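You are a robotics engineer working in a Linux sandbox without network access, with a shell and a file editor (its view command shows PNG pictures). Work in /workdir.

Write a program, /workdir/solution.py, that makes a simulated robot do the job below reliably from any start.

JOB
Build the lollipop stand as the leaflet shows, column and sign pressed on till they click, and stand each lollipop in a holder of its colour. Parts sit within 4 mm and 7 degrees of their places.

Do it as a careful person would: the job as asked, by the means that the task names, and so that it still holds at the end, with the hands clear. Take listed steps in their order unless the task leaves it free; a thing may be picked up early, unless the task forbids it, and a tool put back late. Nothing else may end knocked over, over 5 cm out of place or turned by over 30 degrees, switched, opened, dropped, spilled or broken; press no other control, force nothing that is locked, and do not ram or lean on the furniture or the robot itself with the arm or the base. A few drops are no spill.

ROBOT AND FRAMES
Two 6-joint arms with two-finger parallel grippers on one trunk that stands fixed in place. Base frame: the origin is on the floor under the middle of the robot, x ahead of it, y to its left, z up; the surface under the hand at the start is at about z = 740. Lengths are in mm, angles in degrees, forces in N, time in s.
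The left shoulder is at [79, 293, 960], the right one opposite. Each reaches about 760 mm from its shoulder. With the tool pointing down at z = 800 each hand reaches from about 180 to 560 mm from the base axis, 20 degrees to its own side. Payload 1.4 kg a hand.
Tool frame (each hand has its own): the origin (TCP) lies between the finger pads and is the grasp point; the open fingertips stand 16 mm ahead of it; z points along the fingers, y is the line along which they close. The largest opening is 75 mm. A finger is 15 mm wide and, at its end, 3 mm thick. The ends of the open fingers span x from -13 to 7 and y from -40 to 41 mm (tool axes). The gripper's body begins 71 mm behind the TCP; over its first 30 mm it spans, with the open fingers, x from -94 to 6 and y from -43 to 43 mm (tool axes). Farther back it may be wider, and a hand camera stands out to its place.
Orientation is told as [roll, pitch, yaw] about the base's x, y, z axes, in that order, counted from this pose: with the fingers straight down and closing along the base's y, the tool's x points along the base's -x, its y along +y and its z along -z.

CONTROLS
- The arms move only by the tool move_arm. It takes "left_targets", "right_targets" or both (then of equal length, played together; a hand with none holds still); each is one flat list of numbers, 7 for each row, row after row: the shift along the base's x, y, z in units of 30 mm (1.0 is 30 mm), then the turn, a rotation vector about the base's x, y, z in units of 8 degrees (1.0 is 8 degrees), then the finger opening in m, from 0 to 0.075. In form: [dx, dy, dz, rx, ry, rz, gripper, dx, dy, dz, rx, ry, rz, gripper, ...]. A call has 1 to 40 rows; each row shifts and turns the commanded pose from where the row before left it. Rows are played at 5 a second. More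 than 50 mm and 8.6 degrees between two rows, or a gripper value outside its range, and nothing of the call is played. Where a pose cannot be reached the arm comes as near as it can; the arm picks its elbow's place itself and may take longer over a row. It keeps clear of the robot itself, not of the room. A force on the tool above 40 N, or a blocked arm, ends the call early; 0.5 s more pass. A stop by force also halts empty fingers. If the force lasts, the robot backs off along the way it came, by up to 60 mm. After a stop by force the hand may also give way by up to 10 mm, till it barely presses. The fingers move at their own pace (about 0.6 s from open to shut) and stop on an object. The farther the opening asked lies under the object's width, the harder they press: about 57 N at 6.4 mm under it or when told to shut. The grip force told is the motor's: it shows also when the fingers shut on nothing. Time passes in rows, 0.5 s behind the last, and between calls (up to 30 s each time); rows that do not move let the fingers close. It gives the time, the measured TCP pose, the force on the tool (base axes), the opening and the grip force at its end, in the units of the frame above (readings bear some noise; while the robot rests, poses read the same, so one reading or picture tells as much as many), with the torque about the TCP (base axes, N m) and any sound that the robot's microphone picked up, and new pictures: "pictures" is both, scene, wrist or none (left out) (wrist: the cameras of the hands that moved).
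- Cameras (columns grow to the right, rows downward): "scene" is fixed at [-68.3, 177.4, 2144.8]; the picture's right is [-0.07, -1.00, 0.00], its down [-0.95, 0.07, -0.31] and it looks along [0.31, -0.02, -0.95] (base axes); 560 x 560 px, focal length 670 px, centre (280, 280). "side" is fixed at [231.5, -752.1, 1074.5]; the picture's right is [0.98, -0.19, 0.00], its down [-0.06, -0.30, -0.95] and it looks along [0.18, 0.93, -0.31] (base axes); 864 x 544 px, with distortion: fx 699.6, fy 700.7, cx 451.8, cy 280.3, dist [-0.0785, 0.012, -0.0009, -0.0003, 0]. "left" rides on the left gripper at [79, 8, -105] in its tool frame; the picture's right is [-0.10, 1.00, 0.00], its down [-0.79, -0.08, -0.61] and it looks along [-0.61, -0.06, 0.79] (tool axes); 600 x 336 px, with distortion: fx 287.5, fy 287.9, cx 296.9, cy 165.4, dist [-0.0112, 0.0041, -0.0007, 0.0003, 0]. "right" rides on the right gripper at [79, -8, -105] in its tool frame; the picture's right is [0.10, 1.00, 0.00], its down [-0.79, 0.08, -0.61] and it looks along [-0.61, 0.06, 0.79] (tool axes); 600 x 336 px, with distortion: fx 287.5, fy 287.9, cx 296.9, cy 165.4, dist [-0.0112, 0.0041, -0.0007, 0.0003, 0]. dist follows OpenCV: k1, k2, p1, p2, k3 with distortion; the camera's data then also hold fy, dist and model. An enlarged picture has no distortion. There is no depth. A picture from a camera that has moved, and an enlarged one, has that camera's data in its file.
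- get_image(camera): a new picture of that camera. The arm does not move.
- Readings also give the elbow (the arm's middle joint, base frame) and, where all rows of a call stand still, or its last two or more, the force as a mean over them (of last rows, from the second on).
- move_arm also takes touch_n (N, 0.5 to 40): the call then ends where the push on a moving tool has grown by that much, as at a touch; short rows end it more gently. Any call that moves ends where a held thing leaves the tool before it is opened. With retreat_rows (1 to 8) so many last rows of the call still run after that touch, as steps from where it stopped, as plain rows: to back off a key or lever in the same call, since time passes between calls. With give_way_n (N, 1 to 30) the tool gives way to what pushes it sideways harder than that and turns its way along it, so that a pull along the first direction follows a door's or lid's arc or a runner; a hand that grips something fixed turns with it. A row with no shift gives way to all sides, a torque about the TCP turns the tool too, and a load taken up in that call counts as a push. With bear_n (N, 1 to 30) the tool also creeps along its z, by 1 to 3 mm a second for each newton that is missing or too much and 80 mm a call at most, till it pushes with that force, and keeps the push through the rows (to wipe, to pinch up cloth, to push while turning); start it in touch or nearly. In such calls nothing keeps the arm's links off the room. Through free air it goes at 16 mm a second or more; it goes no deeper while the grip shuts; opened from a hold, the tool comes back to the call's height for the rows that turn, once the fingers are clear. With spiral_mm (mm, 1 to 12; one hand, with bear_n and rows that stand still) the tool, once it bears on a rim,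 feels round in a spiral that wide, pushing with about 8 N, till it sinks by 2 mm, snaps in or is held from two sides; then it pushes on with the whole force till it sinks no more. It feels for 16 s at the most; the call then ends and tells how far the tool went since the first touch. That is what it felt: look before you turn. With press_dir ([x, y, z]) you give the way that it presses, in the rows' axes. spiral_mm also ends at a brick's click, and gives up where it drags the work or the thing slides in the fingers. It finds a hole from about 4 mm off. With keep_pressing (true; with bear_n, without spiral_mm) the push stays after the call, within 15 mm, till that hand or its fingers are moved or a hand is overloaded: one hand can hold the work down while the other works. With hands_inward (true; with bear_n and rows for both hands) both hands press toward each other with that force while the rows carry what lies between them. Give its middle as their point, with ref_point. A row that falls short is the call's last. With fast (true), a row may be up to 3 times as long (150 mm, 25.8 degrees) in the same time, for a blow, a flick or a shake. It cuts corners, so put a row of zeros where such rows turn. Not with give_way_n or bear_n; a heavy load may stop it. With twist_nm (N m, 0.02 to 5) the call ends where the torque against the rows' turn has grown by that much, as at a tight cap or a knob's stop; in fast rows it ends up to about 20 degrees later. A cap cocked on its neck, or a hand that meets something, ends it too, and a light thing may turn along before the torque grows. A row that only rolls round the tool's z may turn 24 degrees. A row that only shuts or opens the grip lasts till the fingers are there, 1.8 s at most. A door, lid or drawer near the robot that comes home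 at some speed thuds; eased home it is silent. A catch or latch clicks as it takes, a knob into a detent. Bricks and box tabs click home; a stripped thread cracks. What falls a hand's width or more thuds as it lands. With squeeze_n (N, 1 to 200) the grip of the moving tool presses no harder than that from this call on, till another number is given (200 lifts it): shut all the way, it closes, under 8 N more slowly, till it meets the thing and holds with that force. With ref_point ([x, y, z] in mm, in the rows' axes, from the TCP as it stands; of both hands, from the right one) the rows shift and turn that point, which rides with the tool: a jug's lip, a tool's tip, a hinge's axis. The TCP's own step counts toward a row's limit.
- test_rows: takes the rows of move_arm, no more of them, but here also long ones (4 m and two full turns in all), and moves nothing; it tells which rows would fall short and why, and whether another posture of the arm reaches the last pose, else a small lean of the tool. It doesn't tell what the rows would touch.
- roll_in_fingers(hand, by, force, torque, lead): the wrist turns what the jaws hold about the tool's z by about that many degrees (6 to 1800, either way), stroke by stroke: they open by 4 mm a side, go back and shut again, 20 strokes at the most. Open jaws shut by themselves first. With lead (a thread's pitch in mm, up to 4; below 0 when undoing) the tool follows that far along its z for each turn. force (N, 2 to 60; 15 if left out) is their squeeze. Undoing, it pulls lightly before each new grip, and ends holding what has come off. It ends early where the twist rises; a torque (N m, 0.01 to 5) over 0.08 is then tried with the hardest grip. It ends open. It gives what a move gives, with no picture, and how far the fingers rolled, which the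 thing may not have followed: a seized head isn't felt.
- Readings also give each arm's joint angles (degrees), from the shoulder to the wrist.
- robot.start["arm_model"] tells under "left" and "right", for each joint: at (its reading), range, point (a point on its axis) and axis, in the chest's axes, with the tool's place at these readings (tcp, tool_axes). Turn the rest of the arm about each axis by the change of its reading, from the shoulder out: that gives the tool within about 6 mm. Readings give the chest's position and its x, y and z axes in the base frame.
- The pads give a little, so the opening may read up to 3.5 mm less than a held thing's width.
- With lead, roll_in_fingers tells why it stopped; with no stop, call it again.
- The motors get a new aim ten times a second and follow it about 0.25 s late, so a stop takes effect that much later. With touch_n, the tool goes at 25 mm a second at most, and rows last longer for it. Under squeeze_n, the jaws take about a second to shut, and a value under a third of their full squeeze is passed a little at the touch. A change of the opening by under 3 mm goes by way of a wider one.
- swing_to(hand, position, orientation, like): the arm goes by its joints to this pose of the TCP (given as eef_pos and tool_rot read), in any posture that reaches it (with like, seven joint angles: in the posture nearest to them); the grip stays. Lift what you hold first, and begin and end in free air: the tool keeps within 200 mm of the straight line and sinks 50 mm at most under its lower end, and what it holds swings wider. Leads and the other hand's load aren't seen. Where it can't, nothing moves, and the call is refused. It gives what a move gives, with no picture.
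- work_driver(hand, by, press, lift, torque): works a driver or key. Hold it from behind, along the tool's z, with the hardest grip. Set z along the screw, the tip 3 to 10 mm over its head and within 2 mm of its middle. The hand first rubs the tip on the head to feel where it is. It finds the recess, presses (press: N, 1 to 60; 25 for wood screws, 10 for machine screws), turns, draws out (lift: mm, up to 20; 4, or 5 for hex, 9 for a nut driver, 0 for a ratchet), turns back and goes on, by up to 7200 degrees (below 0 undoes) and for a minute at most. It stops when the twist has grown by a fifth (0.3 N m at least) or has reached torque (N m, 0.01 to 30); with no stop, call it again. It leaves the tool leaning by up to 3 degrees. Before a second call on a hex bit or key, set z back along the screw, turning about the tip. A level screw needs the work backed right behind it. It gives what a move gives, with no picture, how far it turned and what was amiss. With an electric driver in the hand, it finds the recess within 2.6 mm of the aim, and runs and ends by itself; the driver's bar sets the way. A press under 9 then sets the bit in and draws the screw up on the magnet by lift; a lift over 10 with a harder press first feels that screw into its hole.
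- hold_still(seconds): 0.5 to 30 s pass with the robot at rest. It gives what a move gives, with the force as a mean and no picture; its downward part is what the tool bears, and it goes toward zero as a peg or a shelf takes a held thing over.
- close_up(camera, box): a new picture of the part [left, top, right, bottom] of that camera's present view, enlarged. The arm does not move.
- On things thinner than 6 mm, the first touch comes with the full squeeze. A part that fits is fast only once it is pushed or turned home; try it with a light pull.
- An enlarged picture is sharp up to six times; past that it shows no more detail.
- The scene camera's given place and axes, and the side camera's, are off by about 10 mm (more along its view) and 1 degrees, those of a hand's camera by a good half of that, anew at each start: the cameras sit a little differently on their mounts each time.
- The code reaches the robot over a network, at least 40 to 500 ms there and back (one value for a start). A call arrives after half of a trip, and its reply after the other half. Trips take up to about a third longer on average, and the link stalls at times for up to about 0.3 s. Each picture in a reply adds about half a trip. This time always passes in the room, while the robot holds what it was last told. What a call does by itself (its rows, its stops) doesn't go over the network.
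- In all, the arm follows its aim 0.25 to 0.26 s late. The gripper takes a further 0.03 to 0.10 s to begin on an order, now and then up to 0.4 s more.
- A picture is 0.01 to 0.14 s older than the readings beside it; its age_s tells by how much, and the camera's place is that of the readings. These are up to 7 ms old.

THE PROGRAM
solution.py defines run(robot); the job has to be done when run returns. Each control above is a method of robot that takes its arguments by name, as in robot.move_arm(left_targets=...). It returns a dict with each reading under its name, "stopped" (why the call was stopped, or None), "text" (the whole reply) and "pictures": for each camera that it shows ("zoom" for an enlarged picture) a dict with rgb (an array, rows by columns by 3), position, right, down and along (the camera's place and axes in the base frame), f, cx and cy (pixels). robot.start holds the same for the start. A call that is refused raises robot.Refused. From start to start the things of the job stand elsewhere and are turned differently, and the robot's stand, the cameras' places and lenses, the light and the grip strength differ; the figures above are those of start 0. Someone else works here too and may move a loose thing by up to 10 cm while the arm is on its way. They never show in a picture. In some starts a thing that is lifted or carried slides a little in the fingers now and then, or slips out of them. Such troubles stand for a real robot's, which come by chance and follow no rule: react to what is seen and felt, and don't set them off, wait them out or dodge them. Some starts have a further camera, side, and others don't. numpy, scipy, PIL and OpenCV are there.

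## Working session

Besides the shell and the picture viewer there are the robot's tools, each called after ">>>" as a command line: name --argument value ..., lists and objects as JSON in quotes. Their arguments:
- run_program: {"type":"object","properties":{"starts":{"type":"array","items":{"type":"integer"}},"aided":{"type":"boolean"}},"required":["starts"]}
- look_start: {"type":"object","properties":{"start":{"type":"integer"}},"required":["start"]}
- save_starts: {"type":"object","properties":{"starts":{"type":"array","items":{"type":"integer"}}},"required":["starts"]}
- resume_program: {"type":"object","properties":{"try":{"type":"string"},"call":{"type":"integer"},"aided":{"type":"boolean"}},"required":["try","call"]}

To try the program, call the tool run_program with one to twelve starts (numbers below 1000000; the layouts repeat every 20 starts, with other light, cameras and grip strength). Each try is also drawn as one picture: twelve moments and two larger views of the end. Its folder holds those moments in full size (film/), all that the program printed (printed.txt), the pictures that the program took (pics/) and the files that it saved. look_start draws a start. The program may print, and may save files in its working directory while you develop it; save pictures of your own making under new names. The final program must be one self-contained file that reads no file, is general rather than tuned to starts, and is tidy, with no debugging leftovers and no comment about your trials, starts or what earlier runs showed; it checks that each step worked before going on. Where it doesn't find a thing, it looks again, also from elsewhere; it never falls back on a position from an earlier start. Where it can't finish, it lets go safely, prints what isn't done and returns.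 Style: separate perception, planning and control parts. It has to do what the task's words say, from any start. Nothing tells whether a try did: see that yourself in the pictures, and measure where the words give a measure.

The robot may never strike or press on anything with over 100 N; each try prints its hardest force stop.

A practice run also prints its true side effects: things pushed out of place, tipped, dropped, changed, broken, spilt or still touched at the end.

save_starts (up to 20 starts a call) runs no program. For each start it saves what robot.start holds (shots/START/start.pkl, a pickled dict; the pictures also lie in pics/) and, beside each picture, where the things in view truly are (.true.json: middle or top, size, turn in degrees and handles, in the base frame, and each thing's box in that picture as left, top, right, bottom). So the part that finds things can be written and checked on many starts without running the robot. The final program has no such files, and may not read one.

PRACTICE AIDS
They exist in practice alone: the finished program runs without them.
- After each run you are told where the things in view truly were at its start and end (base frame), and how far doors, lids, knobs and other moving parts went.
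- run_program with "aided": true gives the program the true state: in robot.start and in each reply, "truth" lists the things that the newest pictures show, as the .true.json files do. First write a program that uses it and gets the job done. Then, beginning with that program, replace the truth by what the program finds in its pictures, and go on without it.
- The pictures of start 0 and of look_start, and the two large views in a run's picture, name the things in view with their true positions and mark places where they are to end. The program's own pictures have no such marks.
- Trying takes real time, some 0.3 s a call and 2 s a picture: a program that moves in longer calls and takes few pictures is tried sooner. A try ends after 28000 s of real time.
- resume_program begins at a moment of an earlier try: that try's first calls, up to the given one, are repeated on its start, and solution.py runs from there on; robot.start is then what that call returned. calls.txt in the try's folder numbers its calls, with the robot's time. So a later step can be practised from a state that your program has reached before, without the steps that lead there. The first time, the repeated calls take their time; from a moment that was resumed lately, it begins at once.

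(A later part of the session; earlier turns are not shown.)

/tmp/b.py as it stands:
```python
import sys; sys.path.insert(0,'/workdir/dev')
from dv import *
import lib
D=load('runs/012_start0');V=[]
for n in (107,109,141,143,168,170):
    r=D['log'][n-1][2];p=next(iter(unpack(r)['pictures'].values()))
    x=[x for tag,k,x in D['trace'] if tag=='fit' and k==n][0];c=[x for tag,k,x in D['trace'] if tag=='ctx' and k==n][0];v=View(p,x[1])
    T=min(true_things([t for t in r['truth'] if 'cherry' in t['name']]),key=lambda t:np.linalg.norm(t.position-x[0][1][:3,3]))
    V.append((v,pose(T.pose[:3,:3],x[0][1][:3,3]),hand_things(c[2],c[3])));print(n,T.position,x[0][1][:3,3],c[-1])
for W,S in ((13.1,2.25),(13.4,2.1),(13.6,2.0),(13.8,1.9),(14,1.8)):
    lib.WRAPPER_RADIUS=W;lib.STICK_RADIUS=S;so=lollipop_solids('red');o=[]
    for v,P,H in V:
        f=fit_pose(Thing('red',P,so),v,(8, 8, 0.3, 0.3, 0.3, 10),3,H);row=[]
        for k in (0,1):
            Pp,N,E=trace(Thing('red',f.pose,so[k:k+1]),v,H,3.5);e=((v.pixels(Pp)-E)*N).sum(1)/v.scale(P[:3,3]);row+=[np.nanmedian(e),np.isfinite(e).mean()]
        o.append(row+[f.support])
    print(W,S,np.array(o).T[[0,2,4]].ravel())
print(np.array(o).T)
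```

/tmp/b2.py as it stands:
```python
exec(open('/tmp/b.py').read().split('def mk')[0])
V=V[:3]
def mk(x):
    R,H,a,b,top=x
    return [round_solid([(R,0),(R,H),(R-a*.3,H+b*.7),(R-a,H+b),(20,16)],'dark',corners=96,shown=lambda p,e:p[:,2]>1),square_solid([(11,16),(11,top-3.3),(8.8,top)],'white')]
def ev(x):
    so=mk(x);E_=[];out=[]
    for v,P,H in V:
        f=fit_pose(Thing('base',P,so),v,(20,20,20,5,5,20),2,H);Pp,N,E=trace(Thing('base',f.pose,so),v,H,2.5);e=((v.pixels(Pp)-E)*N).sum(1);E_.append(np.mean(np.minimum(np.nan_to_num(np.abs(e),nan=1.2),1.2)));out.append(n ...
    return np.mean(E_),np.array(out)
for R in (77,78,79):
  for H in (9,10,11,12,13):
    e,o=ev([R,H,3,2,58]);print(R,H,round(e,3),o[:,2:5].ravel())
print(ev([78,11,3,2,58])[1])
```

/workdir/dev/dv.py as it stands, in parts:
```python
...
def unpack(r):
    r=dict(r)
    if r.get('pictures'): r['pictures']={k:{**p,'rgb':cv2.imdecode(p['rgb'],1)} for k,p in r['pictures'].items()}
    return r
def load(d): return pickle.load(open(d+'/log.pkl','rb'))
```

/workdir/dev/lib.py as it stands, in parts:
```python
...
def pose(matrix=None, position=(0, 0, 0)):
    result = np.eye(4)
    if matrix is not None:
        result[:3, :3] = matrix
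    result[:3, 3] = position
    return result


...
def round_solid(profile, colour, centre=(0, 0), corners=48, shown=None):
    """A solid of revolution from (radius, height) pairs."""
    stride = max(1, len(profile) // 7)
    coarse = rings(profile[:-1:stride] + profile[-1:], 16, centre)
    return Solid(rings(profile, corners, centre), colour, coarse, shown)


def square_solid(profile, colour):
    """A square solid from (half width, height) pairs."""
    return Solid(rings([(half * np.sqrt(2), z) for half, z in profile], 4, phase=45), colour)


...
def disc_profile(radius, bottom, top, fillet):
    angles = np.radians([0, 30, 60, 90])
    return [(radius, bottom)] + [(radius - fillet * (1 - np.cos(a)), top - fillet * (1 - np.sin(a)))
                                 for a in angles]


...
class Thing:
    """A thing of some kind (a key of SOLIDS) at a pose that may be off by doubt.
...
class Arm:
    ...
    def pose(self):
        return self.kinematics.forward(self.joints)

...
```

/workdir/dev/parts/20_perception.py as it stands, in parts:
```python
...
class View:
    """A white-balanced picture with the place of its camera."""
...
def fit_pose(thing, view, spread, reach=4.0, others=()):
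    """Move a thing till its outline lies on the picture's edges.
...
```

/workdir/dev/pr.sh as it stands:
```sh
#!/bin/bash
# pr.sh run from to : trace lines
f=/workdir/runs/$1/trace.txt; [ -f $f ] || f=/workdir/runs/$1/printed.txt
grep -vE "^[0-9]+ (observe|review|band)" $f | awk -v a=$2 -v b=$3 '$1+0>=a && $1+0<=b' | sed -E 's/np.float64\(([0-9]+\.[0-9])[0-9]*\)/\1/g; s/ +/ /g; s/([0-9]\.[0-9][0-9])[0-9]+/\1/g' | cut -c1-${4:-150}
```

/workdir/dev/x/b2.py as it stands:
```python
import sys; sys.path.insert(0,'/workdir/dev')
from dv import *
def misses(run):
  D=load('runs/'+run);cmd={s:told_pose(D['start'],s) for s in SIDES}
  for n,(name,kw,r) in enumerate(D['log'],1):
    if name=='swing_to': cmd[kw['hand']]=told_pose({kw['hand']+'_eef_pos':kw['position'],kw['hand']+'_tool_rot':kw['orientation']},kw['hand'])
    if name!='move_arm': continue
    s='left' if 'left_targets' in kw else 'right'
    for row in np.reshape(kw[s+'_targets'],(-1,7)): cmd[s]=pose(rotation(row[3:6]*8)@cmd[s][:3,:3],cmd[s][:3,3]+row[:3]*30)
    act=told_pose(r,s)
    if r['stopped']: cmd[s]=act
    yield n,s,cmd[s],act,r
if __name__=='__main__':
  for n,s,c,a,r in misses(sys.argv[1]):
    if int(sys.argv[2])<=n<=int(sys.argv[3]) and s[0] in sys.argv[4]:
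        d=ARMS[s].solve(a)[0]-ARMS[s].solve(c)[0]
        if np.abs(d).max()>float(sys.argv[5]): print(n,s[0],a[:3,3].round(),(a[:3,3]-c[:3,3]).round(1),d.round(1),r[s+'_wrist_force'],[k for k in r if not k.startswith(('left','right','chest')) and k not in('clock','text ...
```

```bash
cd /workdir; python - <<'EOF'
import sys; sys.path.insert(0,'/workdir/dev')
from dv import *
from collections import Counter
import re
for run in ('014_start19','014_start0','014_start6','014_start3'):
  D=load('runs/'+run);keys=Counter()
  for n,(name,kw,r) in enumerate(D['log'],1):
    if name!='move_arm': continue
    keys.update(k for k in r if not k.startswith(('left_','right_','chest')))
    ex=[l for l in r['text'].split('\n') if not l.startswith(('left_','right_','chest','clock'))]
    if ex: print(run,n,[e[:230] for e in ex])
  print(keys)
EOF
dev/pr.sh 014_start19 282 288
```

```text
014_start19 1 ["left joints allow a turn about the tool's z of: [110.0, -120.0]"]
014_start19 2 ["right joints allow a turn about the tool's z of: [110.0, -110.0]"]
014_start19 10 ["left joints allow a turn about the tool's z of: [40.0, -200.0]"]
014_start19 12 ["left joints allow a turn about the tool's z of: [200.0, -40.0]"]
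014_start19 14 ["left joints allow a turn about the tool's z of: [120.0, -120.0]"]
014_start19 16 ["left joints allow a turn about the tool's z of: [60.0, -170.0]"]
014_start19 18 ["left joints allow a turn about the tool's z of: [40.0, -70.0]"]
014_start19 20 ["left joints allow a turn about the tool's z of: [100.0, -140.0]"]
014_start19 22 ["left joints allow a turn about the tool's z of: [130.0, -130.0]"]
014_start19 23 ["right joints allow a turn about the tool's z of: [200.0, -40.0]"]
014_start19 25 ["right joints allow a turn about the tool's z of: [40.0, -200.0]"]
014_start19 27 ["right joints allow a turn about the tool's z of: [120.0, -120.0]"]
014_start19 29 ["right joints allow a turn about the tool's z of: [80.0, -160.0]"]
014_start19 31 ["right joints allow a turn about the tool's z of: [160.0, -80.0]"]
014_start19 33 ["right joints allow a turn about the tool's z of: [10.0, -60.0]"]
014_start19 35 ["right joints allow a turn about the tool's z of: [130.0, -120.0]"]
014_start19 36 ["left joints allow a turn about the tool's z of: [130.0, -130.0]"]
014_start19 37 ["left joints allow a turn about the tool's z of: [140.0, -100.0]"]
014_start19 39 ["left joints allow a turn about the tool's z of: [140.0, -100.0]"]
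014_start19 41 ["left joints allow a turn about the tool's z of: [140.0, -100.0]"]
014_start19 42 ["left joints allow a turn about the tool's z of: [140.0, -100.0]"]
014_start19 43 ["left joints allow a turn about the tool's z of: [140.0, -100.0]"]
014_start19 44 ["left joints allow a turn about the tool's z of: [140.0, -100.0]"]
014_start19 46 ["left joints allow a turn about the tool's z of: [160.0, -70.0]"]
014_start19 48 ["left joints allow a turn about the tool's z of: [160.0, -70.0]"]
014_start19 50 ["left joints allow a turn about the tool's z of: [160.0, -70.0]"]
014_start19 51 ["left joints allow a turn about the tool's z of: [160.0, -70.0]"]
014_start19 52 ["left joints allow a turn about the tool's z of: [160.0, -80.0]"]
014_start19 53 ["left joints allow a turn about the tool's z of: [160.0, -70.0]"]
014_start19 54 ["left joints allow a turn about the tool's z of: [160.0, -70.0]"]
014_start19 55 ["left joints allow a turn about the tool's z of: [160.0, -70.0]"]
014_start19 56 ["left joints allow a turn about the tool's z of: [160.0, -70.0]"]
014_start19 57 ["left joints allow a turn about the tool's z of: [150.0, -80.0]"]
014_start19 59 ["left joints allow a turn about the tool's z of: [130.0, -130.0]"]
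014_start19 61 ["left joints allow a turn about the tool's z of: [130.0, -130.0]"]
014_start19 62 ["left joints allow a turn about the tool's z of: [130.0, -120.0]"]
014_start19 64 ["left joints allow a turn about the tool's z of: [120.0, -130.0]"]
014_start19 66 ["left joints allow a turn about the tool's z of: [120.0, -130.0]"]
014_start19 67 ["left joints allow a turn about the tool's z of: [120.0, -130.0]"]
014_start19 68 ["left joints allow a turn about the tool's z of: [120.0, -130.0]"]
014_start19 69 ["left joints allow a turn about the tool's z of: [120.0, -130.0]"]
014_start19 70 ["left joints allow a turn about the tool's z of: [120.0, -130.0]"]
014_start19 72 ["left joints allow a turn about the tool's z of: [160.0, -80.0]"]
014_start19 74 ["left joints allow a turn about the tool's z of: [160.0, -80.0]"]
014_start19 76 ["left joints allow a turn about the tool's z of: [160.0, -80.0]"]
014_start19 77 ["left joints allow a turn about the tool's z of: [160.0, -80.0]"]
014_start19 78 ["left joints allow a turn about the tool's z of: [160.0, -80.0]"]
014_start19 79 ["left joints allow a turn about the tool's z of: [160.0, -80.0]"]
014_start19 80 ["left joints allow a turn about the tool's z of: [160.0, -80.0]"]
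014_start19 81 ["left joints allow a turn about the tool's z of: [160.0, -80.0]"]
014_start19 82 ["left joints allow a turn about the tool's z of: [160.0, -80.0]"]
014_start19 83 ["left joints allow a turn about the tool's z of: [160.0, -80.0]"]
014_start19 84 ["left joints allow a turn about the tool's z of: [160.0, -80.0]"]
014_start19 85 ["left joints allow a turn about the tool's z of: [160.0, -80.0]"]
014_start19 86 ["left joints allow a turn about the tool's z of: [160.0, -80.0]"]
014_start19 87 ["left joints allow a turn about the tool's z of: [160.0, -80.0]"]
014_start19 88 ["left joints allow a turn about the tool's z of: [160.0, -80.0]", 'heard: snap']
014_start19 89 ["left joints allow a turn about the tool's z of: [160.0, -80.0]"]
014_start19 90 ["left joints allow a turn about the tool's z of: [160.0, -80.0]"]
014_start19 91 ["left joints allow a turn about the tool's z of: [160.0, -80.0]"]
014_start19 92 ["left joints allow a turn about the tool's z of: [160.0, -80.0]"]
014_start19 94 ["left joints allow a turn about the tool's z of: [120.0, -130.0]"]
014_start19 96 ["right joints allow a turn about the tool's z of: [130.0, -120.0]"]
014_start19 97 ["right joints allow a turn about the tool's z of: [190.0, -50.0]"]
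014_start19 99 ["right joints allow a turn about the tool's z of: [160.0, -80.0]"]
014_start19 101 ["right joints allow a turn about the tool's z of: [160.0, -80.0]"]
014_start19 102 ["right joints allow a turn about the tool's z of: [160.0, -80.0]"]
014_start19 103 ["right joints allow a turn about the tool's z of: [160.0, -80.0]"]
014_start19 104 ["right joints allow a turn about the tool's z of: [160.0, -80.0]"]
014_start19 105 ["right joints allow a turn about the tool's z of: [160.0, -80.0]"]
014_start19 106 ["right joints allow a turn about the tool's z of: [160.0, -80.0]"]
014_start19 107 ["right joints allow a turn about the tool's z of: [140.0, -100.0]"]
014_start19 108 ["right joints allow a turn about the tool's z of: [140.0, -100.0]"]
014_start19 109 ["right joints allow a turn about the tool's z of: [140.0, -100.0]"]
014_start19 110 ["right joints allow a turn about the tool's z of: [140.0, -100.0]"]
014_start19 111 ["right joints allow a turn about the tool's z of: [130.0, -120.0]"]
014_start19 113 ["left joints allow a turn about the tool's z of: [120.0, -130.0]"]
014_start19 114 ["left joints allow a turn about the tool's z of: [130.0, -100.0]"]
014_start19 116 ["left joints allow a turn about the tool's z of: [40.0, -120.0]"]
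014_start19 118 ["left joints allow a turn about the tool's z of: [40.0, -120.0]"]
014_start19 119 ["left joints allow a turn about the tool's z of: [40.0, -120.0]"]
014_start19 120 ["left joints allow a turn about the tool's z of: [40.0, -120.0]"]
014_start19 121 ["left joints allow a turn about the tool's z of: [50.0, -120.0]"]
014_start19 122 ["left joints allow a turn about the tool's z of: [50.0, -120.0]"]
014_start19 123 ["left joints allow a turn about the tool's z of: [60.0, -170.0]"]
014_start19 124 ["left joints allow a turn about the tool's z of: [60.0, -180.0]"]
014_start19 125 ["left joints allow a turn about the tool's z of: [60.0, -180.0]"]
014_start19 126 ["left joints allow a turn about the tool's z of: [60.0, -180.0]"]
014_start19 127 ["left joints allow a turn about the tool's z of: [60.0, -180.0]"]
014_start19 128 ["left joints allow a turn about the tool's z of: [130.0, -130.0]"]
014_start19 130 ["right joints allow a turn about the tool's z of: [130.0, -120.0]"]
014_start19 131 ["right joints allow a turn about the tool's z of: [190.0, -60.0]"]
014_start19 133 ["right joints allow a turn about the tool's z of: [140.0, -100.0]"]
014_start19 135 ["right joints allow a turn about the tool's z of: [140.0, -100.0]"]
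014_start19 136 ["right joints allow a turn about the tool's z of: [140.0, -100.0]"]
014_start19 137 ["right joints allow a turn about the tool's z of: [140.0, -100.0]"]
014_start19 138 ["right joints allow a turn about the tool's z of: [140.0, -100.0]"]
014_start19 139 ["right joints allow a turn about the tool's z of: [130.0, -110.0]"]
014_start19 140 ["left joints allow a turn about the tool's z of: [130.0, -130.0]"]
014_start19 141 ["left joints allow a turn about the tool's z of: [100.0, -130.0]"]
014_start19 142 ["left joints allow a turn about the tool's z of: [30.0, -200.0]"]
014_start19 143 ["left joints allow a turn about the tool's z of: [10.0, -220.0]"]
014_start19 144 ["left joints allow a turn about the tool's z of: [10.0, -220.0]"]
014_start19 145 ["left joints allow a turn about the tool's z of: [40.0, -190.0]"]
014_start19 147 ["left joints allow a turn about the tool's z of: [130.0, -130.0]"]
014_start19 148 ["right joints allow a turn about the tool's z of: [130.0, -100.0]"]
014_start19 150 ["right joints allow a turn about the tool's z of: [130.0, -110.0]"]
014_start19 152 ["right joints allow a turn about the tool's z of: [140.0, -90.0]"]
014_start19 154 ["right joints allow a turn about the tool's z of: [140.0, -90.0]"]
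014_start19 156 ["right joints allow a turn about the tool's z of: [140.0, -90.0]"]
014_start19 158 ["right joints allow a turn about the tool's z of: [140.0, -90.0]"]
014_start19 160 ["right joints allow a turn about the tool's z of: [150.0, -80.0]"]
014_start19 162 ["right joints allow a turn about the tool's z of: [150.0, -80.0]"]
014_start19 163 ["right joints allow a turn about the tool's z of: [150.0, -80.0]"]
014_start19 164 ["right joints allow a turn about the tool's z of: [150.0, -80.0]"]
014_start19 165 ["right joints allow a turn about the tool's z of: [150.0, -80.0]"]
014_start19 166 ["right joints allow a turn about the tool's z of: [150.0, -80.0]"]
014_start19 167 ["right joints allow a turn about the tool's z of: [150.0, -80.0]"]
014_start19 169 ["right joints allow a turn about the tool's z of: [150.0, -80.0]"]
014_start19 170 ["right joints allow a turn about the tool's z of: [150.0, -80.0]"]
014_start19 172 ["right joints allow a turn about the tool's z of: [150.0, -80.0]"]
014_start19 173 ["right joints allow a turn about the tool's z of: [150.0, -80.0]"]
014_start19 175 ["right joints allow a turn about the tool's z of: [130.0, -120.0]"]
014_start19 177 ["right joints allow a turn about the tool's z of: [130.0, -120.0]"]
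014_start19 178 ["right joints allow a turn about the tool's z of: [90.0, -150.0]"]
014_start19 180 ["right joints allow a turn about the tool's z of: [130.0, -120.0]"]
014_start19 188 ["left joints allow a turn about the tool's z of: [130.0, -130.0]"]
014_start19 189 ["left joints allow a turn about the tool's z of: [120.0, -120.0]"]
014_start19 191 ["left joints allow a turn about the tool's z of: [110.0, -130.0]"]
014_start19 193 ["left joints allow a turn about the tool's z of: [110.0, -130.0]"]
014_start19 194 ["left joints allow a turn about the tool's z of: [110.0, -130.0]"]
014_start19 195 ["left joints allow a turn about the tool's z of: [110.0, -130.0]"]
014_start19 196 ["left joints allow a turn about the tool's z of: [110.0, -130.0]"]
014_start19 197 ["left joints allow a turn about the tool's z of: [130.0, -110.0]"]
014_start19 198 ["right joints allow a turn about the tool's z of: [130.0, -120.0]"]
014_start19 199 ["right joints allow a turn about the tool's z of: [130.0, -100.0]"]
014_start19 200 ["right joints allow a turn about the tool's z of: [220.0, -10.0]"]
014_start19 201 ["right joints allow a turn about the tool's z of: [230.0, 0.0]"]
014_start19 202 ["right joints allow a turn about the tool's z of: [200.0, -30.0]"]
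014_start19 204 ["right joints allow a turn about the tool's z of: [130.0, -120.0]"]
014_start19 205 ["left joints allow a turn about the tool's z of: [80.0, -160.0]"]
014_start19 207 ["left joints allow a turn about the tool's z of: [80.0, -160.0]"]
014_start19 209 ["left joints allow a turn about the tool's z of: [80.0, -160.0]"]
014_start19 211 ["left joints allow a turn about the tool's z of: [80.0, -160.0]"]
014_start19 213 ["left joints allow a turn about the tool's z of: [80.0, -160.0]"]
014_start19 214 ["left joints allow a turn about the tool's z of: [80.0, -160.0]"]
014_start19 215 ["left joints allow a turn about the tool's z of: [80.0, -160.0]"]
014_start19 216 ["left joints allow a turn about the tool's z of: [80.0, -160.0]"]
014_start19 218 ["left joints allow a turn about the tool's z of: [80.0, -160.0]"]
014_start19 220 ["left joints allow a turn about the tool's z of: [80.0, -160.0]"]
014_start19 222 ["left joints allow a turn about the tool's z of: [80.0, -160.0]"]
014_start19 224 ["left joints allow a turn about the tool's z of: [80.0, -160.0]"]
014_start19 225 ["left joints allow a turn about the tool's z of: [80.0, -160.0]"]
014_start19 226 ["left joints allow a turn about the tool's z of: [80.0, -160.0]"]
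014_start19 227 ["left joints allow a turn about the tool's z of: [80.0, -160.0]"]
014_start19 228 ["left joints allow a turn about the tool's z of: [80.0, -160.0]"]
014_start19 229 ["left joints allow a turn about the tool's z of: [80.0, -160.0]"]
014_start19 231 ["left joints allow a turn about the tool's z of: [80.0, -160.0]"]
014_start19 232 ["left joints allow a turn about the tool's z of: [80.0, -160.0]"]
014_start19 234 ["left joints allow a turn about the tool's z of: [130.0, -130.0]"]
014_start19 236 ["right joints allow a turn about the tool's z of: [130.0, -120.0]"]
014_start19 237 ["right joints allow a turn about the tool's z of: [90.0, -150.0]"]
014_start19 239 ["right joints allow a turn about the tool's z of: [100.0, -150.0]"]
014_start19 241 ["right joints allow a turn about the tool's z of: [100.0, -150.0]"]
014_start19 242 ["right joints allow a turn about the tool's z of: [100.0, -150.0]"]
014_start19 243 ["right joints allow a turn about the tool's z of: [90.0, -150.0]"]
014_start19 244 ["right joints allow a turn about the tool's z of: [90.0, -150.0]"]
014_start19 245 ["right joints allow a turn about the tool's z of: [100.0, -150.0]"]
014_start19 246 ["right joints allow a turn about the tool's z of: [100.0, -150.0]"]
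014_start19 247 ["right joints allow a turn about the tool's z of: [90.0, -150.0]"]
014_start19 248 ["right joints allow a turn about the tool's z of: [130.0, -110.0]"]
014_start19 249 ["left joints allow a turn about the tool's z of: [130.0, -130.0]"]
014_start19 250 ["left joints allow a turn about the tool's z of: [100.0, -130.0]"]
014_start19 251 ["left joints allow a turn about the tool's z of: [20.0, -210.0]"]
014_start19 252 ["left joints allow a turn about the tool's z of: [10.0, -220.0]"]
014_start19 253 ["left joints allow a turn about the tool's z of: [10.0, -220.0]"]
014_start19 254 ["left joints allow a turn about the tool's z of: [40.0, -190.0]"]
014_start19 256 ["left joints allow a turn about the tool's z of: [130.0, -120.0]"]
014_start19 257 ["right joints allow a turn about the tool's z of: [110.0, -130.0]"]
014_start19 259 ["right joints allow a turn about the tool's z of: [110.0, -130.0]"]
< truncated lines 181-1471 >
...t joints allow a turn about the tool's z of: [110.0, -130.0]"]
014_start3 334 ["left joints allow a turn about the tool's z of: [110.0, -130.0]"]
014_start3 335 ["left joints allow a turn about the tool's z of: [110.0, -130.0]"]
014_start3 336 ["left joints allow a turn about the tool's z of: [110.0, -130.0]"]
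014_start3 337 ["left joints allow a turn about the tool's z of: [110.0, -130.0]"]
014_start3 339 ["left joints allow a turn about the tool's z of: [110.0, -130.0]"]
014_start3 340 ["left joints allow a turn about the tool's z of: [110.0, -130.0]"]
014_start3 342 ["left joints allow a turn about the tool's z of: [120.0, -110.0]"]
014_start3 344 ["right joints allow a turn about the tool's z of: [60.0, -40.0]"]
014_start3 345 ["right joints allow a turn about the tool's z of: [140.0, -100.0]"]
014_start3 347 ["right joints allow a turn about the tool's z of: [140.0, -100.0]"]
014_start3 349 ["right joints allow a turn about the tool's z of: [140.0, -100.0]"]
014_start3 350 ["right joints allow a turn about the tool's z of: [140.0, -100.0]"]
014_start3 351 ["right joints allow a turn about the tool's z of: [140.0, -100.0]"]
014_start3 352 ["right joints allow a turn about the tool's z of: [140.0, -100.0]"]
014_start3 353 ["right joints allow a turn about the tool's z of: [140.0, -100.0]"]
014_start3 354 ["right joints allow a turn about the tool's z of: [140.0, -100.0]"]
014_start3 355 ["right joints allow a turn about the tool's z of: [140.0, -100.0]"]
014_start3 356 ["left joints allow a turn about the tool's z of: [120.0, -110.0]"]
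014_start3 357 ["left joints allow a turn about the tool's z of: [120.0, -110.0]"]
014_start3 358 ["left joints allow a turn about the tool's z of: [40.0, -190.0]"]
014_start3 359 ["left joints allow a turn about the tool's z of: [20.0, -210.0]"]
014_start3 360 ["left joints allow a turn about the tool's z of: [60.0, -180.0]"]
014_start3 362 ["left joints allow a turn about the tool's z of: [130.0, -120.0]"]
014_start3 363 ["left joints allow a turn about the tool's z of: [120.0, -100.0]"]
014_start3 364 ["right joints allow a turn about the tool's z of: [130.0, -110.0]"]
014_start3 366 ["right joints allow a turn about the tool's z of: [130.0, -110.0]"]
014_start3 368 ["right joints allow a turn about the tool's z of: [130.0, -110.0]"]
014_start3 370 ["right joints allow a turn about the tool's z of: [130.0, -110.0]"]
014_start3 371 ["right joints allow a turn about the tool's z of: [130.0, -110.0]"]
014_start3 372 ["right joints allow a turn about the tool's z of: [130.0, -110.0]"]
014_start3 374 ["right joints allow a turn about the tool's z of: [130.0, -110.0]"]
014_start3 375 ["right joints allow a turn about the tool's z of: [130.0, -110.0]"]
014_start3 377 ["right joints allow a turn about the tool's z of: [50.0, -40.0]"]
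014_start3 379 ["left joints allow a turn about the tool's z of: [120.0, -100.0]"]
014_start3 380 ["left joints allow a turn about the tool's z of: [120.0, -110.0]"]
014_start3 382 ["left joints allow a turn about the tool's z of: [120.0, -110.0]"]
014_start3 383 ["right joints allow a turn about the tool's z of: [50.0, -40.0]"]
014_start3 384 ["right joints allow a turn about the tool's z of: [100.0, -130.0]"]
014_start3 386 ["right joints allow a turn about the tool's z of: [90.0, -140.0]"]
014_start3 388 ["right joints allow a turn about the tool's z of: [90.0, -140.0]"]
014_start3 389 ["right joints allow a turn about the tool's z of: [90.0, -140.0]"]
014_start3 390 ["right joints allow a turn about the tool's z of: [90.0, -140.0]"]
014_start3 391 ["right joints allow a turn about the tool's z of: [90.0, -140.0]"]
014_start3 392 ["right joints allow a turn about the tool's z of: [90.0, -140.0]"]
014_start3 394 ["right joints allow a turn about the tool's z of: [120.0, -110.0]"]
014_start3 396 ["right joints allow a turn about the tool's z of: [120.0, -110.0]"]
014_start3 398 ["right joints allow a turn about the tool's z of: [120.0, -110.0]"]
014_start3 399 ["right joints allow a turn about the tool's z of: [120.0, -110.0]"]
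014_start3 400 ["right joints allow a turn about the tool's z of: [120.0, -110.0]"]
014_start3 401 ["right joints allow a turn about the tool's z of: [120.0, -110.0]"]
014_start3 402 ["right joints allow a turn about the tool's z of: [120.0, -110.0]"]
014_start3 403 ["right joints allow a turn about the tool's z of: [120.0, -110.0]"]
014_start3 404 ["right joints allow a turn about the tool's z of: [120.0, -110.0]"]
014_start3 405 ["right joints allow a turn about the tool's z of: [120.0, -110.0]"]
014_start3 406 ["right joints allow a turn about the tool's z of: [120.0, -110.0]"]
014_start3 407 ["right joints allow a turn about the tool's z of: [120.0, -110.0]"]
014_start3 408 ["right joints allow a turn about the tool's z of: [120.0, -110.0]"]
014_start3 409 ["right joints allow a turn about the tool's z of: [120.0, -110.0]"]
014_start3 410 ["right joints allow a turn about the tool's z of: [120.0, -110.0]"]
014_start3 411 ["right joints allow a turn about the tool's z of: [120.0, -110.0]"]
014_start3 412 ["right joints allow a turn about the tool's z of: [120.0, -110.0]"]
014_start3 413 ["right joints allow a turn about the tool's z of: [120.0, -110.0]", 'stops so far: 1', 'stopped in row 3 (right hand): the arm was blocked; the commanded pose is now the measured one']
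014_start3 415 ["right joints allow a turn about the tool's z of: [140.0, -100.0]", 'stops so far: 1']
014_start3 417 ["right joints allow a turn about the tool's z of: [140.0, -100.0]", 'stops so far: 1']
014_start3 418 ["right joints allow a turn about the tool's z of: [140.0, -100.0]", 'stops so far: 1']
014_start3 419 ["right joints allow a turn about the tool's z of: [140.0, -100.0]", 'stops so far: 1']
014_start3 420 ["right joints allow a turn about the tool's z of: [60.0, -50.0]", 'stops so far: 1']
014_start3 431 ["left joints allow a turn about the tool's z of: [60.0, -180.0]", 'stops so far: 1']
014_start3 433 ["left joints allow a turn about the tool's z of: [90.0, -160.0]", 'stops so far: 1']
014_start3 435 ["left joints allow a turn about the tool's z of: [90.0, -160.0]", 'stops so far: 1']
014_start3 436 ["left joints allow a turn about the tool's z of: [90.0, -160.0]", 'stops so far: 1']
014_start3 437 ["left joints allow a turn about the tool's z of: [90.0, -160.0]", 'stops so far: 1']
014_start3 438 ["left joints allow a turn about the tool's z of: [90.0, -160.0]", 'stops so far: 1']
014_start3 439 ["left joints allow a turn about the tool's z of: [90.0, -160.0]", 'stops so far: 1']
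014_start3 441 ["left joints allow a turn about the tool's z of: [150.0, -90.0]", 'stops so far: 1']
014_start3 443 ["left joints allow a turn about the tool's z of: [150.0, -90.0]", 'stops so far: 1']
014_start3 445 ["left joints allow a turn about the tool's z of: [150.0, -90.0]", 'stops so far: 1']
014_start3 446 ["left joints allow a turn about the tool's z of: [150.0, -90.0]", 'stops so far: 1']
014_start3 447 ["left joints allow a turn about the tool's z of: [150.0, -90.0]", 'stops so far: 1']
014_start3 448 ["left joints allow a turn about the tool's z of: [150.0, -90.0]", 'stops so far: 1']
014_start3 449 ["left joints allow a turn about the tool's z of: [150.0, -90.0]", 'stops so far: 1']
014_start3 450 ["left joints allow a turn about the tool's z of: [150.0, -90.0]", 'stops so far: 1']
014_start3 451 ["left joints allow a turn about the tool's z of: [150.0, -90.0]", 'stops so far: 1']
014_start3 452 ["left joints allow a turn about the tool's z of: [150.0, -90.0]", 'stops so far: 1']
014_start3 454 ["left joints allow a turn about the tool's z of: [150.0, -90.0]", 'stops so far: 1']
014_start3 455 ["left joints allow a turn about the tool's z of: [150.0, -90.0]", 'stops so far: 1']
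014_start3 456 ["left joints allow a turn about the tool's z of: [150.0, -90.0]", 'stops so far: 1']
014_start3 457 ["left joints allow a turn about the tool's z of: [150.0, -90.0]", 'stops so far: 1']
014_start3 459 ["left joints allow a turn about the tool's z of: [150.0, -90.0]", 'stops so far: 1']
014_start3 460 ["left joints allow a turn about the tool's z of: [150.0, -90.0]", 'stops so far: 1']
014_start3 461 ["left joints allow a turn about the tool's z of: [150.0, -90.0]", 'stops so far: 1']
014_start3 462 ["left joints allow a turn about the tool's z of: [150.0, -90.0]", 'stops so far: 1']
014_start3 463 ["left joints allow a turn about the tool's z of: [150.0, -90.0]", 'stops so far: 1']
014_start3 464 ["left joints allow a turn about the tool's z of: [150.0, -90.0]", 'stops so far: 1']
014_start3 466 ["left joints allow a turn about the tool's z of: [150.0, -90.0]", 'stops so far: 1']
014_start3 467 ["left joints allow a turn about the tool's z of: [150.0, -90.0]", 'stops so far: 1']
014_start3 468 ["left joints allow a turn about the tool's z of: [150.0, -90.0]", 'stops so far: 1']
014_start3 469 ["left joints allow a turn about the tool's z of: [150.0, -90.0]", 'stops so far: 1']
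014_start3 470 ["left joints allow a turn about the tool's z of: [150.0, -90.0]", 'stops so far: 1']
014_start3 472 ["left joints allow a turn about the tool's z of: [150.0, -90.0]", 'stops so far: 1']
014_start3 473 ["left joints allow a turn about the tool's z of: [150.0, -90.0]", 'stops so far: 1']
014_start3 474 ["left joints allow a turn about the tool's z of: [150.0, -90.0]", 'stops so far: 1']
014_start3 475 ["left joints allow a turn about the tool's z of: [150.0, -90.0]", 'stops so far: 1']
014_start3 476 ["left joints allow a turn about the tool's z of: [150.0, -90.0]", 'stops so far: 1']
014_start3 477 ["left joints allow a turn about the tool's z of: [150.0, -90.0]", 'stops so far: 1']
014_start3 478 ["left joints allow a turn about the tool's z of: [150.0, -90.0]", 'stops so far: 1']
014_start3 479 ["left joints allow a turn about the tool's z of: [150.0, -90.0]", 'stops so far: 1']
014_start3 481 ["left joints allow a turn about the tool's z of: [150.0, -90.0]", 'stops so far: 1']
014_start3 482 ["left joints allow a turn about the tool's z of: [150.0, -90.0]", 'stops so far: 1']
014_start3 483 ["left joints allow a turn about the tool's z of: [150.0, -90.0]", 'stops so far: 1']
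014_start3 485 ["left joints allow a turn about the tool's z of: [80.0, -150.0]", 'stops so far: 1']
014_start3 486 ["left joints allow a turn about the tool's z of: [90.0, -150.0]", 'stops so far: 1']
014_start3 487 ["left joints allow a turn about the tool's z of: [90.0, -150.0]", 'stops so far: 1']
014_start3 488 ["left joints allow a turn about the tool's z of: [80.0, -150.0]", 'stops so far: 1']
014_start3 489 ["left joints allow a turn about the tool's z of: [120.0, -110.0]", 'stops so far: 1']
014_start3 500 ["left joints allow a turn about the tool's z of: [120.0, -110.0]", 'stops so far: 1']
014_start3 501 ["left joints allow a turn about the tool's z of: [190.0, -50.0]", 'stops so far: 1']
014_start3 503 ["left joints allow a turn about the tool's z of: [180.0, -60.0]", 'stops so far: 1']
014_start3 505 ["left joints allow a turn about the tool's z of: [180.0, -60.0]", 'stops so far: 1']
014_start3 506 ["left joints allow a turn about the tool's z of: [180.0, -60.0]", 'stops so far: 1']
014_start3 507 ["left joints allow a turn about the tool's z of: [180.0, -60.0]", 'stops so far: 1']
014_start3 508 ["left joints allow a turn about the tool's z of: [180.0, -60.0]", 'stops so far: 1']
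014_start3 510 ["left joints allow a turn about the tool's z of: [140.0, -90.0]", 'stops so far: 1']
014_start3 512 ["left joints allow a turn about the tool's z of: [150.0, -90.0]", 'stops so far: 1']
014_start3 514 ["left joints allow a turn about the tool's z of: [150.0, -90.0]", 'stops so far: 1']
014_start3 515 ["left joints allow a turn about the tool's z of: [150.0, -90.0]", 'stops so far: 1']
014_start3 516 ["left joints allow a turn about the tool's z of: [150.0, -90.0]", 'stops so far: 1']
014_start3 518 ["left joints allow a turn about the tool's z of: [150.0, -90.0]", 'stops so far: 1']
014_start3 519 ["left joints allow a turn about the tool's z of: [150.0, -90.0]", 'stops so far: 1']
014_start3 520 ["left joints allow a turn about the tool's z of: [150.0, -90.0]", 'stops so far: 1']
014_start3 521 ["left joints allow a turn about the tool's z of: [150.0, -90.0]", 'stops so far: 1']
014_start3 522 ["left joints allow a turn about the tool's z of: [150.0, -90.0]", 'stops so far: 1']
014_start3 524 ["left joints allow a turn about the tool's z of: [150.0, -90.0]", 'stops so far: 1']
014_start3 525 ["left joints allow a turn about the tool's z of: [150.0, -90.0]", 'stops so far: 1']
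014_start3 526 ["left joints allow a turn about the tool's z of: [150.0, -90.0]", 'stops so far: 1']
014_start3 527 ["left joints allow a turn about the tool's z of: [150.0, -90.0]", 'stops so far: 1']
014_start3 528 ["left joints allow a turn about the tool's z of: [150.0, -90.0]", 'stops so far: 1']
014_start3 530 ["left joints allow a turn about the tool's z of: [150.0, -90.0]", 'stops so far: 1']
014_start3 531 ["left joints allow a turn about the tool's z of: [150.0, -90.0]", 'stops so far: 1']
014_start3 532 ["left joints allow a turn about the tool's z of: [150.0, -90.0]", 'stops so far: 1']
014_start3 533 ["left joints allow a turn about the tool's z of: [140.0, -90.0]", 'stops so far: 1']
014_start3 534 ["left joints allow a turn about the tool's z of: [150.0, -90.0]", 'stops so far: 1']
014_start3 536 ["left joints allow a turn about the tool's z of: [150.0, -90.0]", 'stops so far: 1']
014_start3 537 ["left joints allow a turn about the tool's z of: [150.0, -90.0]", 'stops so far: 1']
014_start3 539 ["left joints allow a turn about the tool's z of: [150.0, -90.0]", 'stops so far: 1']
014_start3 540 ["left joints allow a turn about the tool's z of: [150.0, -90.0]", 'stops so far: 1']
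014_start3 541 ["left joints allow a turn about the tool's z of: [150.0, -90.0]", 'stops so far: 1']
014_start3 542 ["left joints allow a turn about the tool's z of: [150.0, -90.0]", 'stops so far: 1']
014_start3 543 ["left joints allow a turn about the tool's z of: [150.0, -90.0]", 'stops so far: 1']
014_start3 544 ["left joints allow a turn about the tool's z of: [150.0, -90.0]", 'stops so far: 1']
014_start3 545 ["left joints allow a turn about the tool's z of: [150.0, -90.0]", 'stops so far: 1']
014_start3 546 ["left joints allow a turn about the tool's z of: [150.0, -90.0]", 'stops so far: 1']
014_start3 547 ["left joints allow a turn about the tool's z of: [150.0, -90.0]", 'stops so far: 1']
Counter({'stopped': 393, 'text': 393, 'clock': 393, 'truth': 393, 'pictures': 393, "left joints allow a turn about the tool's z of": 271, "right joints allow a turn about the tool's z of": 122, 'stops so far': 92, 'heard': 1, 'stopped in row 3 (right hand)': 1})
283 push 14.18 9.37
284 push 4.81 4.41
285 push 0.4 2.09
286 push -1.69 1.71
288 ball [-2.32 -0.03 7.96] stick 19.14 -3.75 0.40 0.83
288 swung 20.0 -0.86
```

```bash
cd /workdir
cat > dev/x/s1.py <<'EOF'
import sys; sys.path.insert(0,'/workdir/dev')
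from dv import *
cases=[]
for run,ns in (('014_start0',(568,570,604,606,614,616)),('014_start6',(712,714,722,724,734))):
    D=load('runs/'+run)
    for tag,k,x in D['trace']:
        if tag=='fit' and k in ns: cases.append((View(next(iter(unpack(D['log'][k-1][2])['pictures'].values())),x[1]),x[0][1]))
def model(bot=84,r=23,top=124,blk=25,sr=9,fil=2.2):
    return [square_solid([(17, 0), (17, blk)], "red"),round_solid([(sr, blk), (sr, bot)], "red", corners=32),round_solid(disc_profile(r, bot, top, fil), "printed")]
def ev(**kw):
    S=model(**kw);f=[fit_pose(Thing('sign',p,S),v,(5,5,5,2,2,5),4) for v,p in cases];print(kw,np.array([x.support for x in f]),np.mean([x.support for x in f]).round(3),'z',np.array([x.pose[2,3]-740 for x in f]).round(1))
for b in (78,79,80,81,82): ev(bot=b)
for kw in (dict(r=22.6),dict(r=23.4),dict(blk=24),dict(blk=26),dict(sr=8.6),dict(sr=9.4),dict(fil=1.2),dict(fil=3.2)): ev(bot=80,**kw)
EOF
python dev/x/s1.py | cut -c1-170
```

```text
{'bot': 78} [0.72 0.66 0.75 0.61 0.72 0.62 0.73 0.6  0.78 0.57 0.57] 0.665 z [-3.7 -1.2 -0.1 -0.4 -0.6  0.  -3.5 -2.8 -2.1 -2.9 -3.7]
{'bot': 79} [0.74 0.45 0.73 0.64 0.74 0.57 0.78 0.65 0.75 0.63 0.5 ] 0.653 z [-3.4 -1.6 -0.2 -0.9 -1.7 -1.  -3.1 -2.7 -2.5 -2.6 -6.6]
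{'bot': 80} [0.76 0.55 0.75 0.65 0.64 0.49 0.73 0.67 0.74 0.53 0.52] 0.64 z [-3.1 -1.4 -0.2 -0.8 -4.3 -4.5 -2.7 -2.2 -3.7 -2.8 -5.8]
{'bot': 81} [0.74 0.6  0.76 0.59 0.69 0.54 0.68 0.59 0.75 0.6  0.55] 0.645 z [-3.9 -1.3 -0.9 -3.4 -4.3 -3.6 -4.5 -4.5 -3.7 -4.5 -5. ]
{'bot': 82} [0.77 0.76 0.77 0.63 0.74 0.58 0.78 0.62 0.85 0.64 0.57] 0.7 z [-3.7 -1.1 -1.1 -2.5 -3.7 -2.7 -3.9 -3.7 -3.6 -3.7 -4.2]
{'bot': 80, 'r': 22.6} [0.74 0.52 0.71 0.5  0.65 0.52 0.62 0.54 0.72 0.56 0.51] 0.597 z [-2.7 -1.3  0.7 -1.8 -3.8 -3.3 -3.2 -4.2 -1.8 -4.3 -4.9]
{'bot': 80, 'r': 23.4} [0.76 0.59 0.72 0.57 0.71 0.72 0.82 0.67 0.76 0.56 0.52] 0.672 z [-3.6 -1.7 -2.3 -3.3 -3.2 -2.  -3.8 -3.3 -5.8 -4.  -6.8]
{'bot': 80, 'blk': 24} [0.76 0.55 0.74 0.66 0.64 0.48 0.79 0.69 0.74 0.71 0.51] 0.661 z [-3.1 -1.4 -0.  -0.7 -4.  -4.5 -2.1 -2.1 -3.6 -2.  -5.9]
{'bot': 80, 'blk': 26} [0.76 0.54 0.75 0.51 0.64 0.54 0.64 0.49 0.72 0.59 0.53] 0.609 z [-3.2 -1.4 -0.3 -3.9 -4.6 -4.4 -4.5 -4.4 -3.9 -5.1 -5.7]
{'bot': 80, 'sr': 8.6} [0.77 0.53 0.75 0.61 0.65 0.47 0.78 0.64 0.74 0.66 0.48] 0.645 z [-3.  -1.4 -0.1 -0.8 -3.6 -4.5 -2.4 -2.2 -3.7 -2.1 -5.8]
{'bot': 80, 'sr': 9.4} [0.76 0.54 0.75 0.54 0.65 0.52 0.7  0.51 0.74 0.56 0.52] 0.618 z [-3.2 -1.5 -0.2 -1.8 -5.  -4.4 -3.1 -4.4 -4.  -5.3 -5.8]
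{'bot': 80, 'fil': 1.2} [0.75 0.52 0.73 0.68 0.77 0.61 0.8  0.66 0.75 0.68 0.5 ] 0.676 z [-3.6 -1.8 -0.7 -1.4 -2.3 -1.9 -3.2 -3.1 -3.6 -2.9 -6.7]
{'bot': 80, 'fil': 3.2} [0.76 0.59 0.74 0.58 0.66 0.53 0.64 0.58 0.73 0.57 0.54] 0.63 z [-2.6 -1.  -0.4 -3.3 -4.  -3.4 -3.8 -4.3 -3.4 -4.3 -4.9]
```

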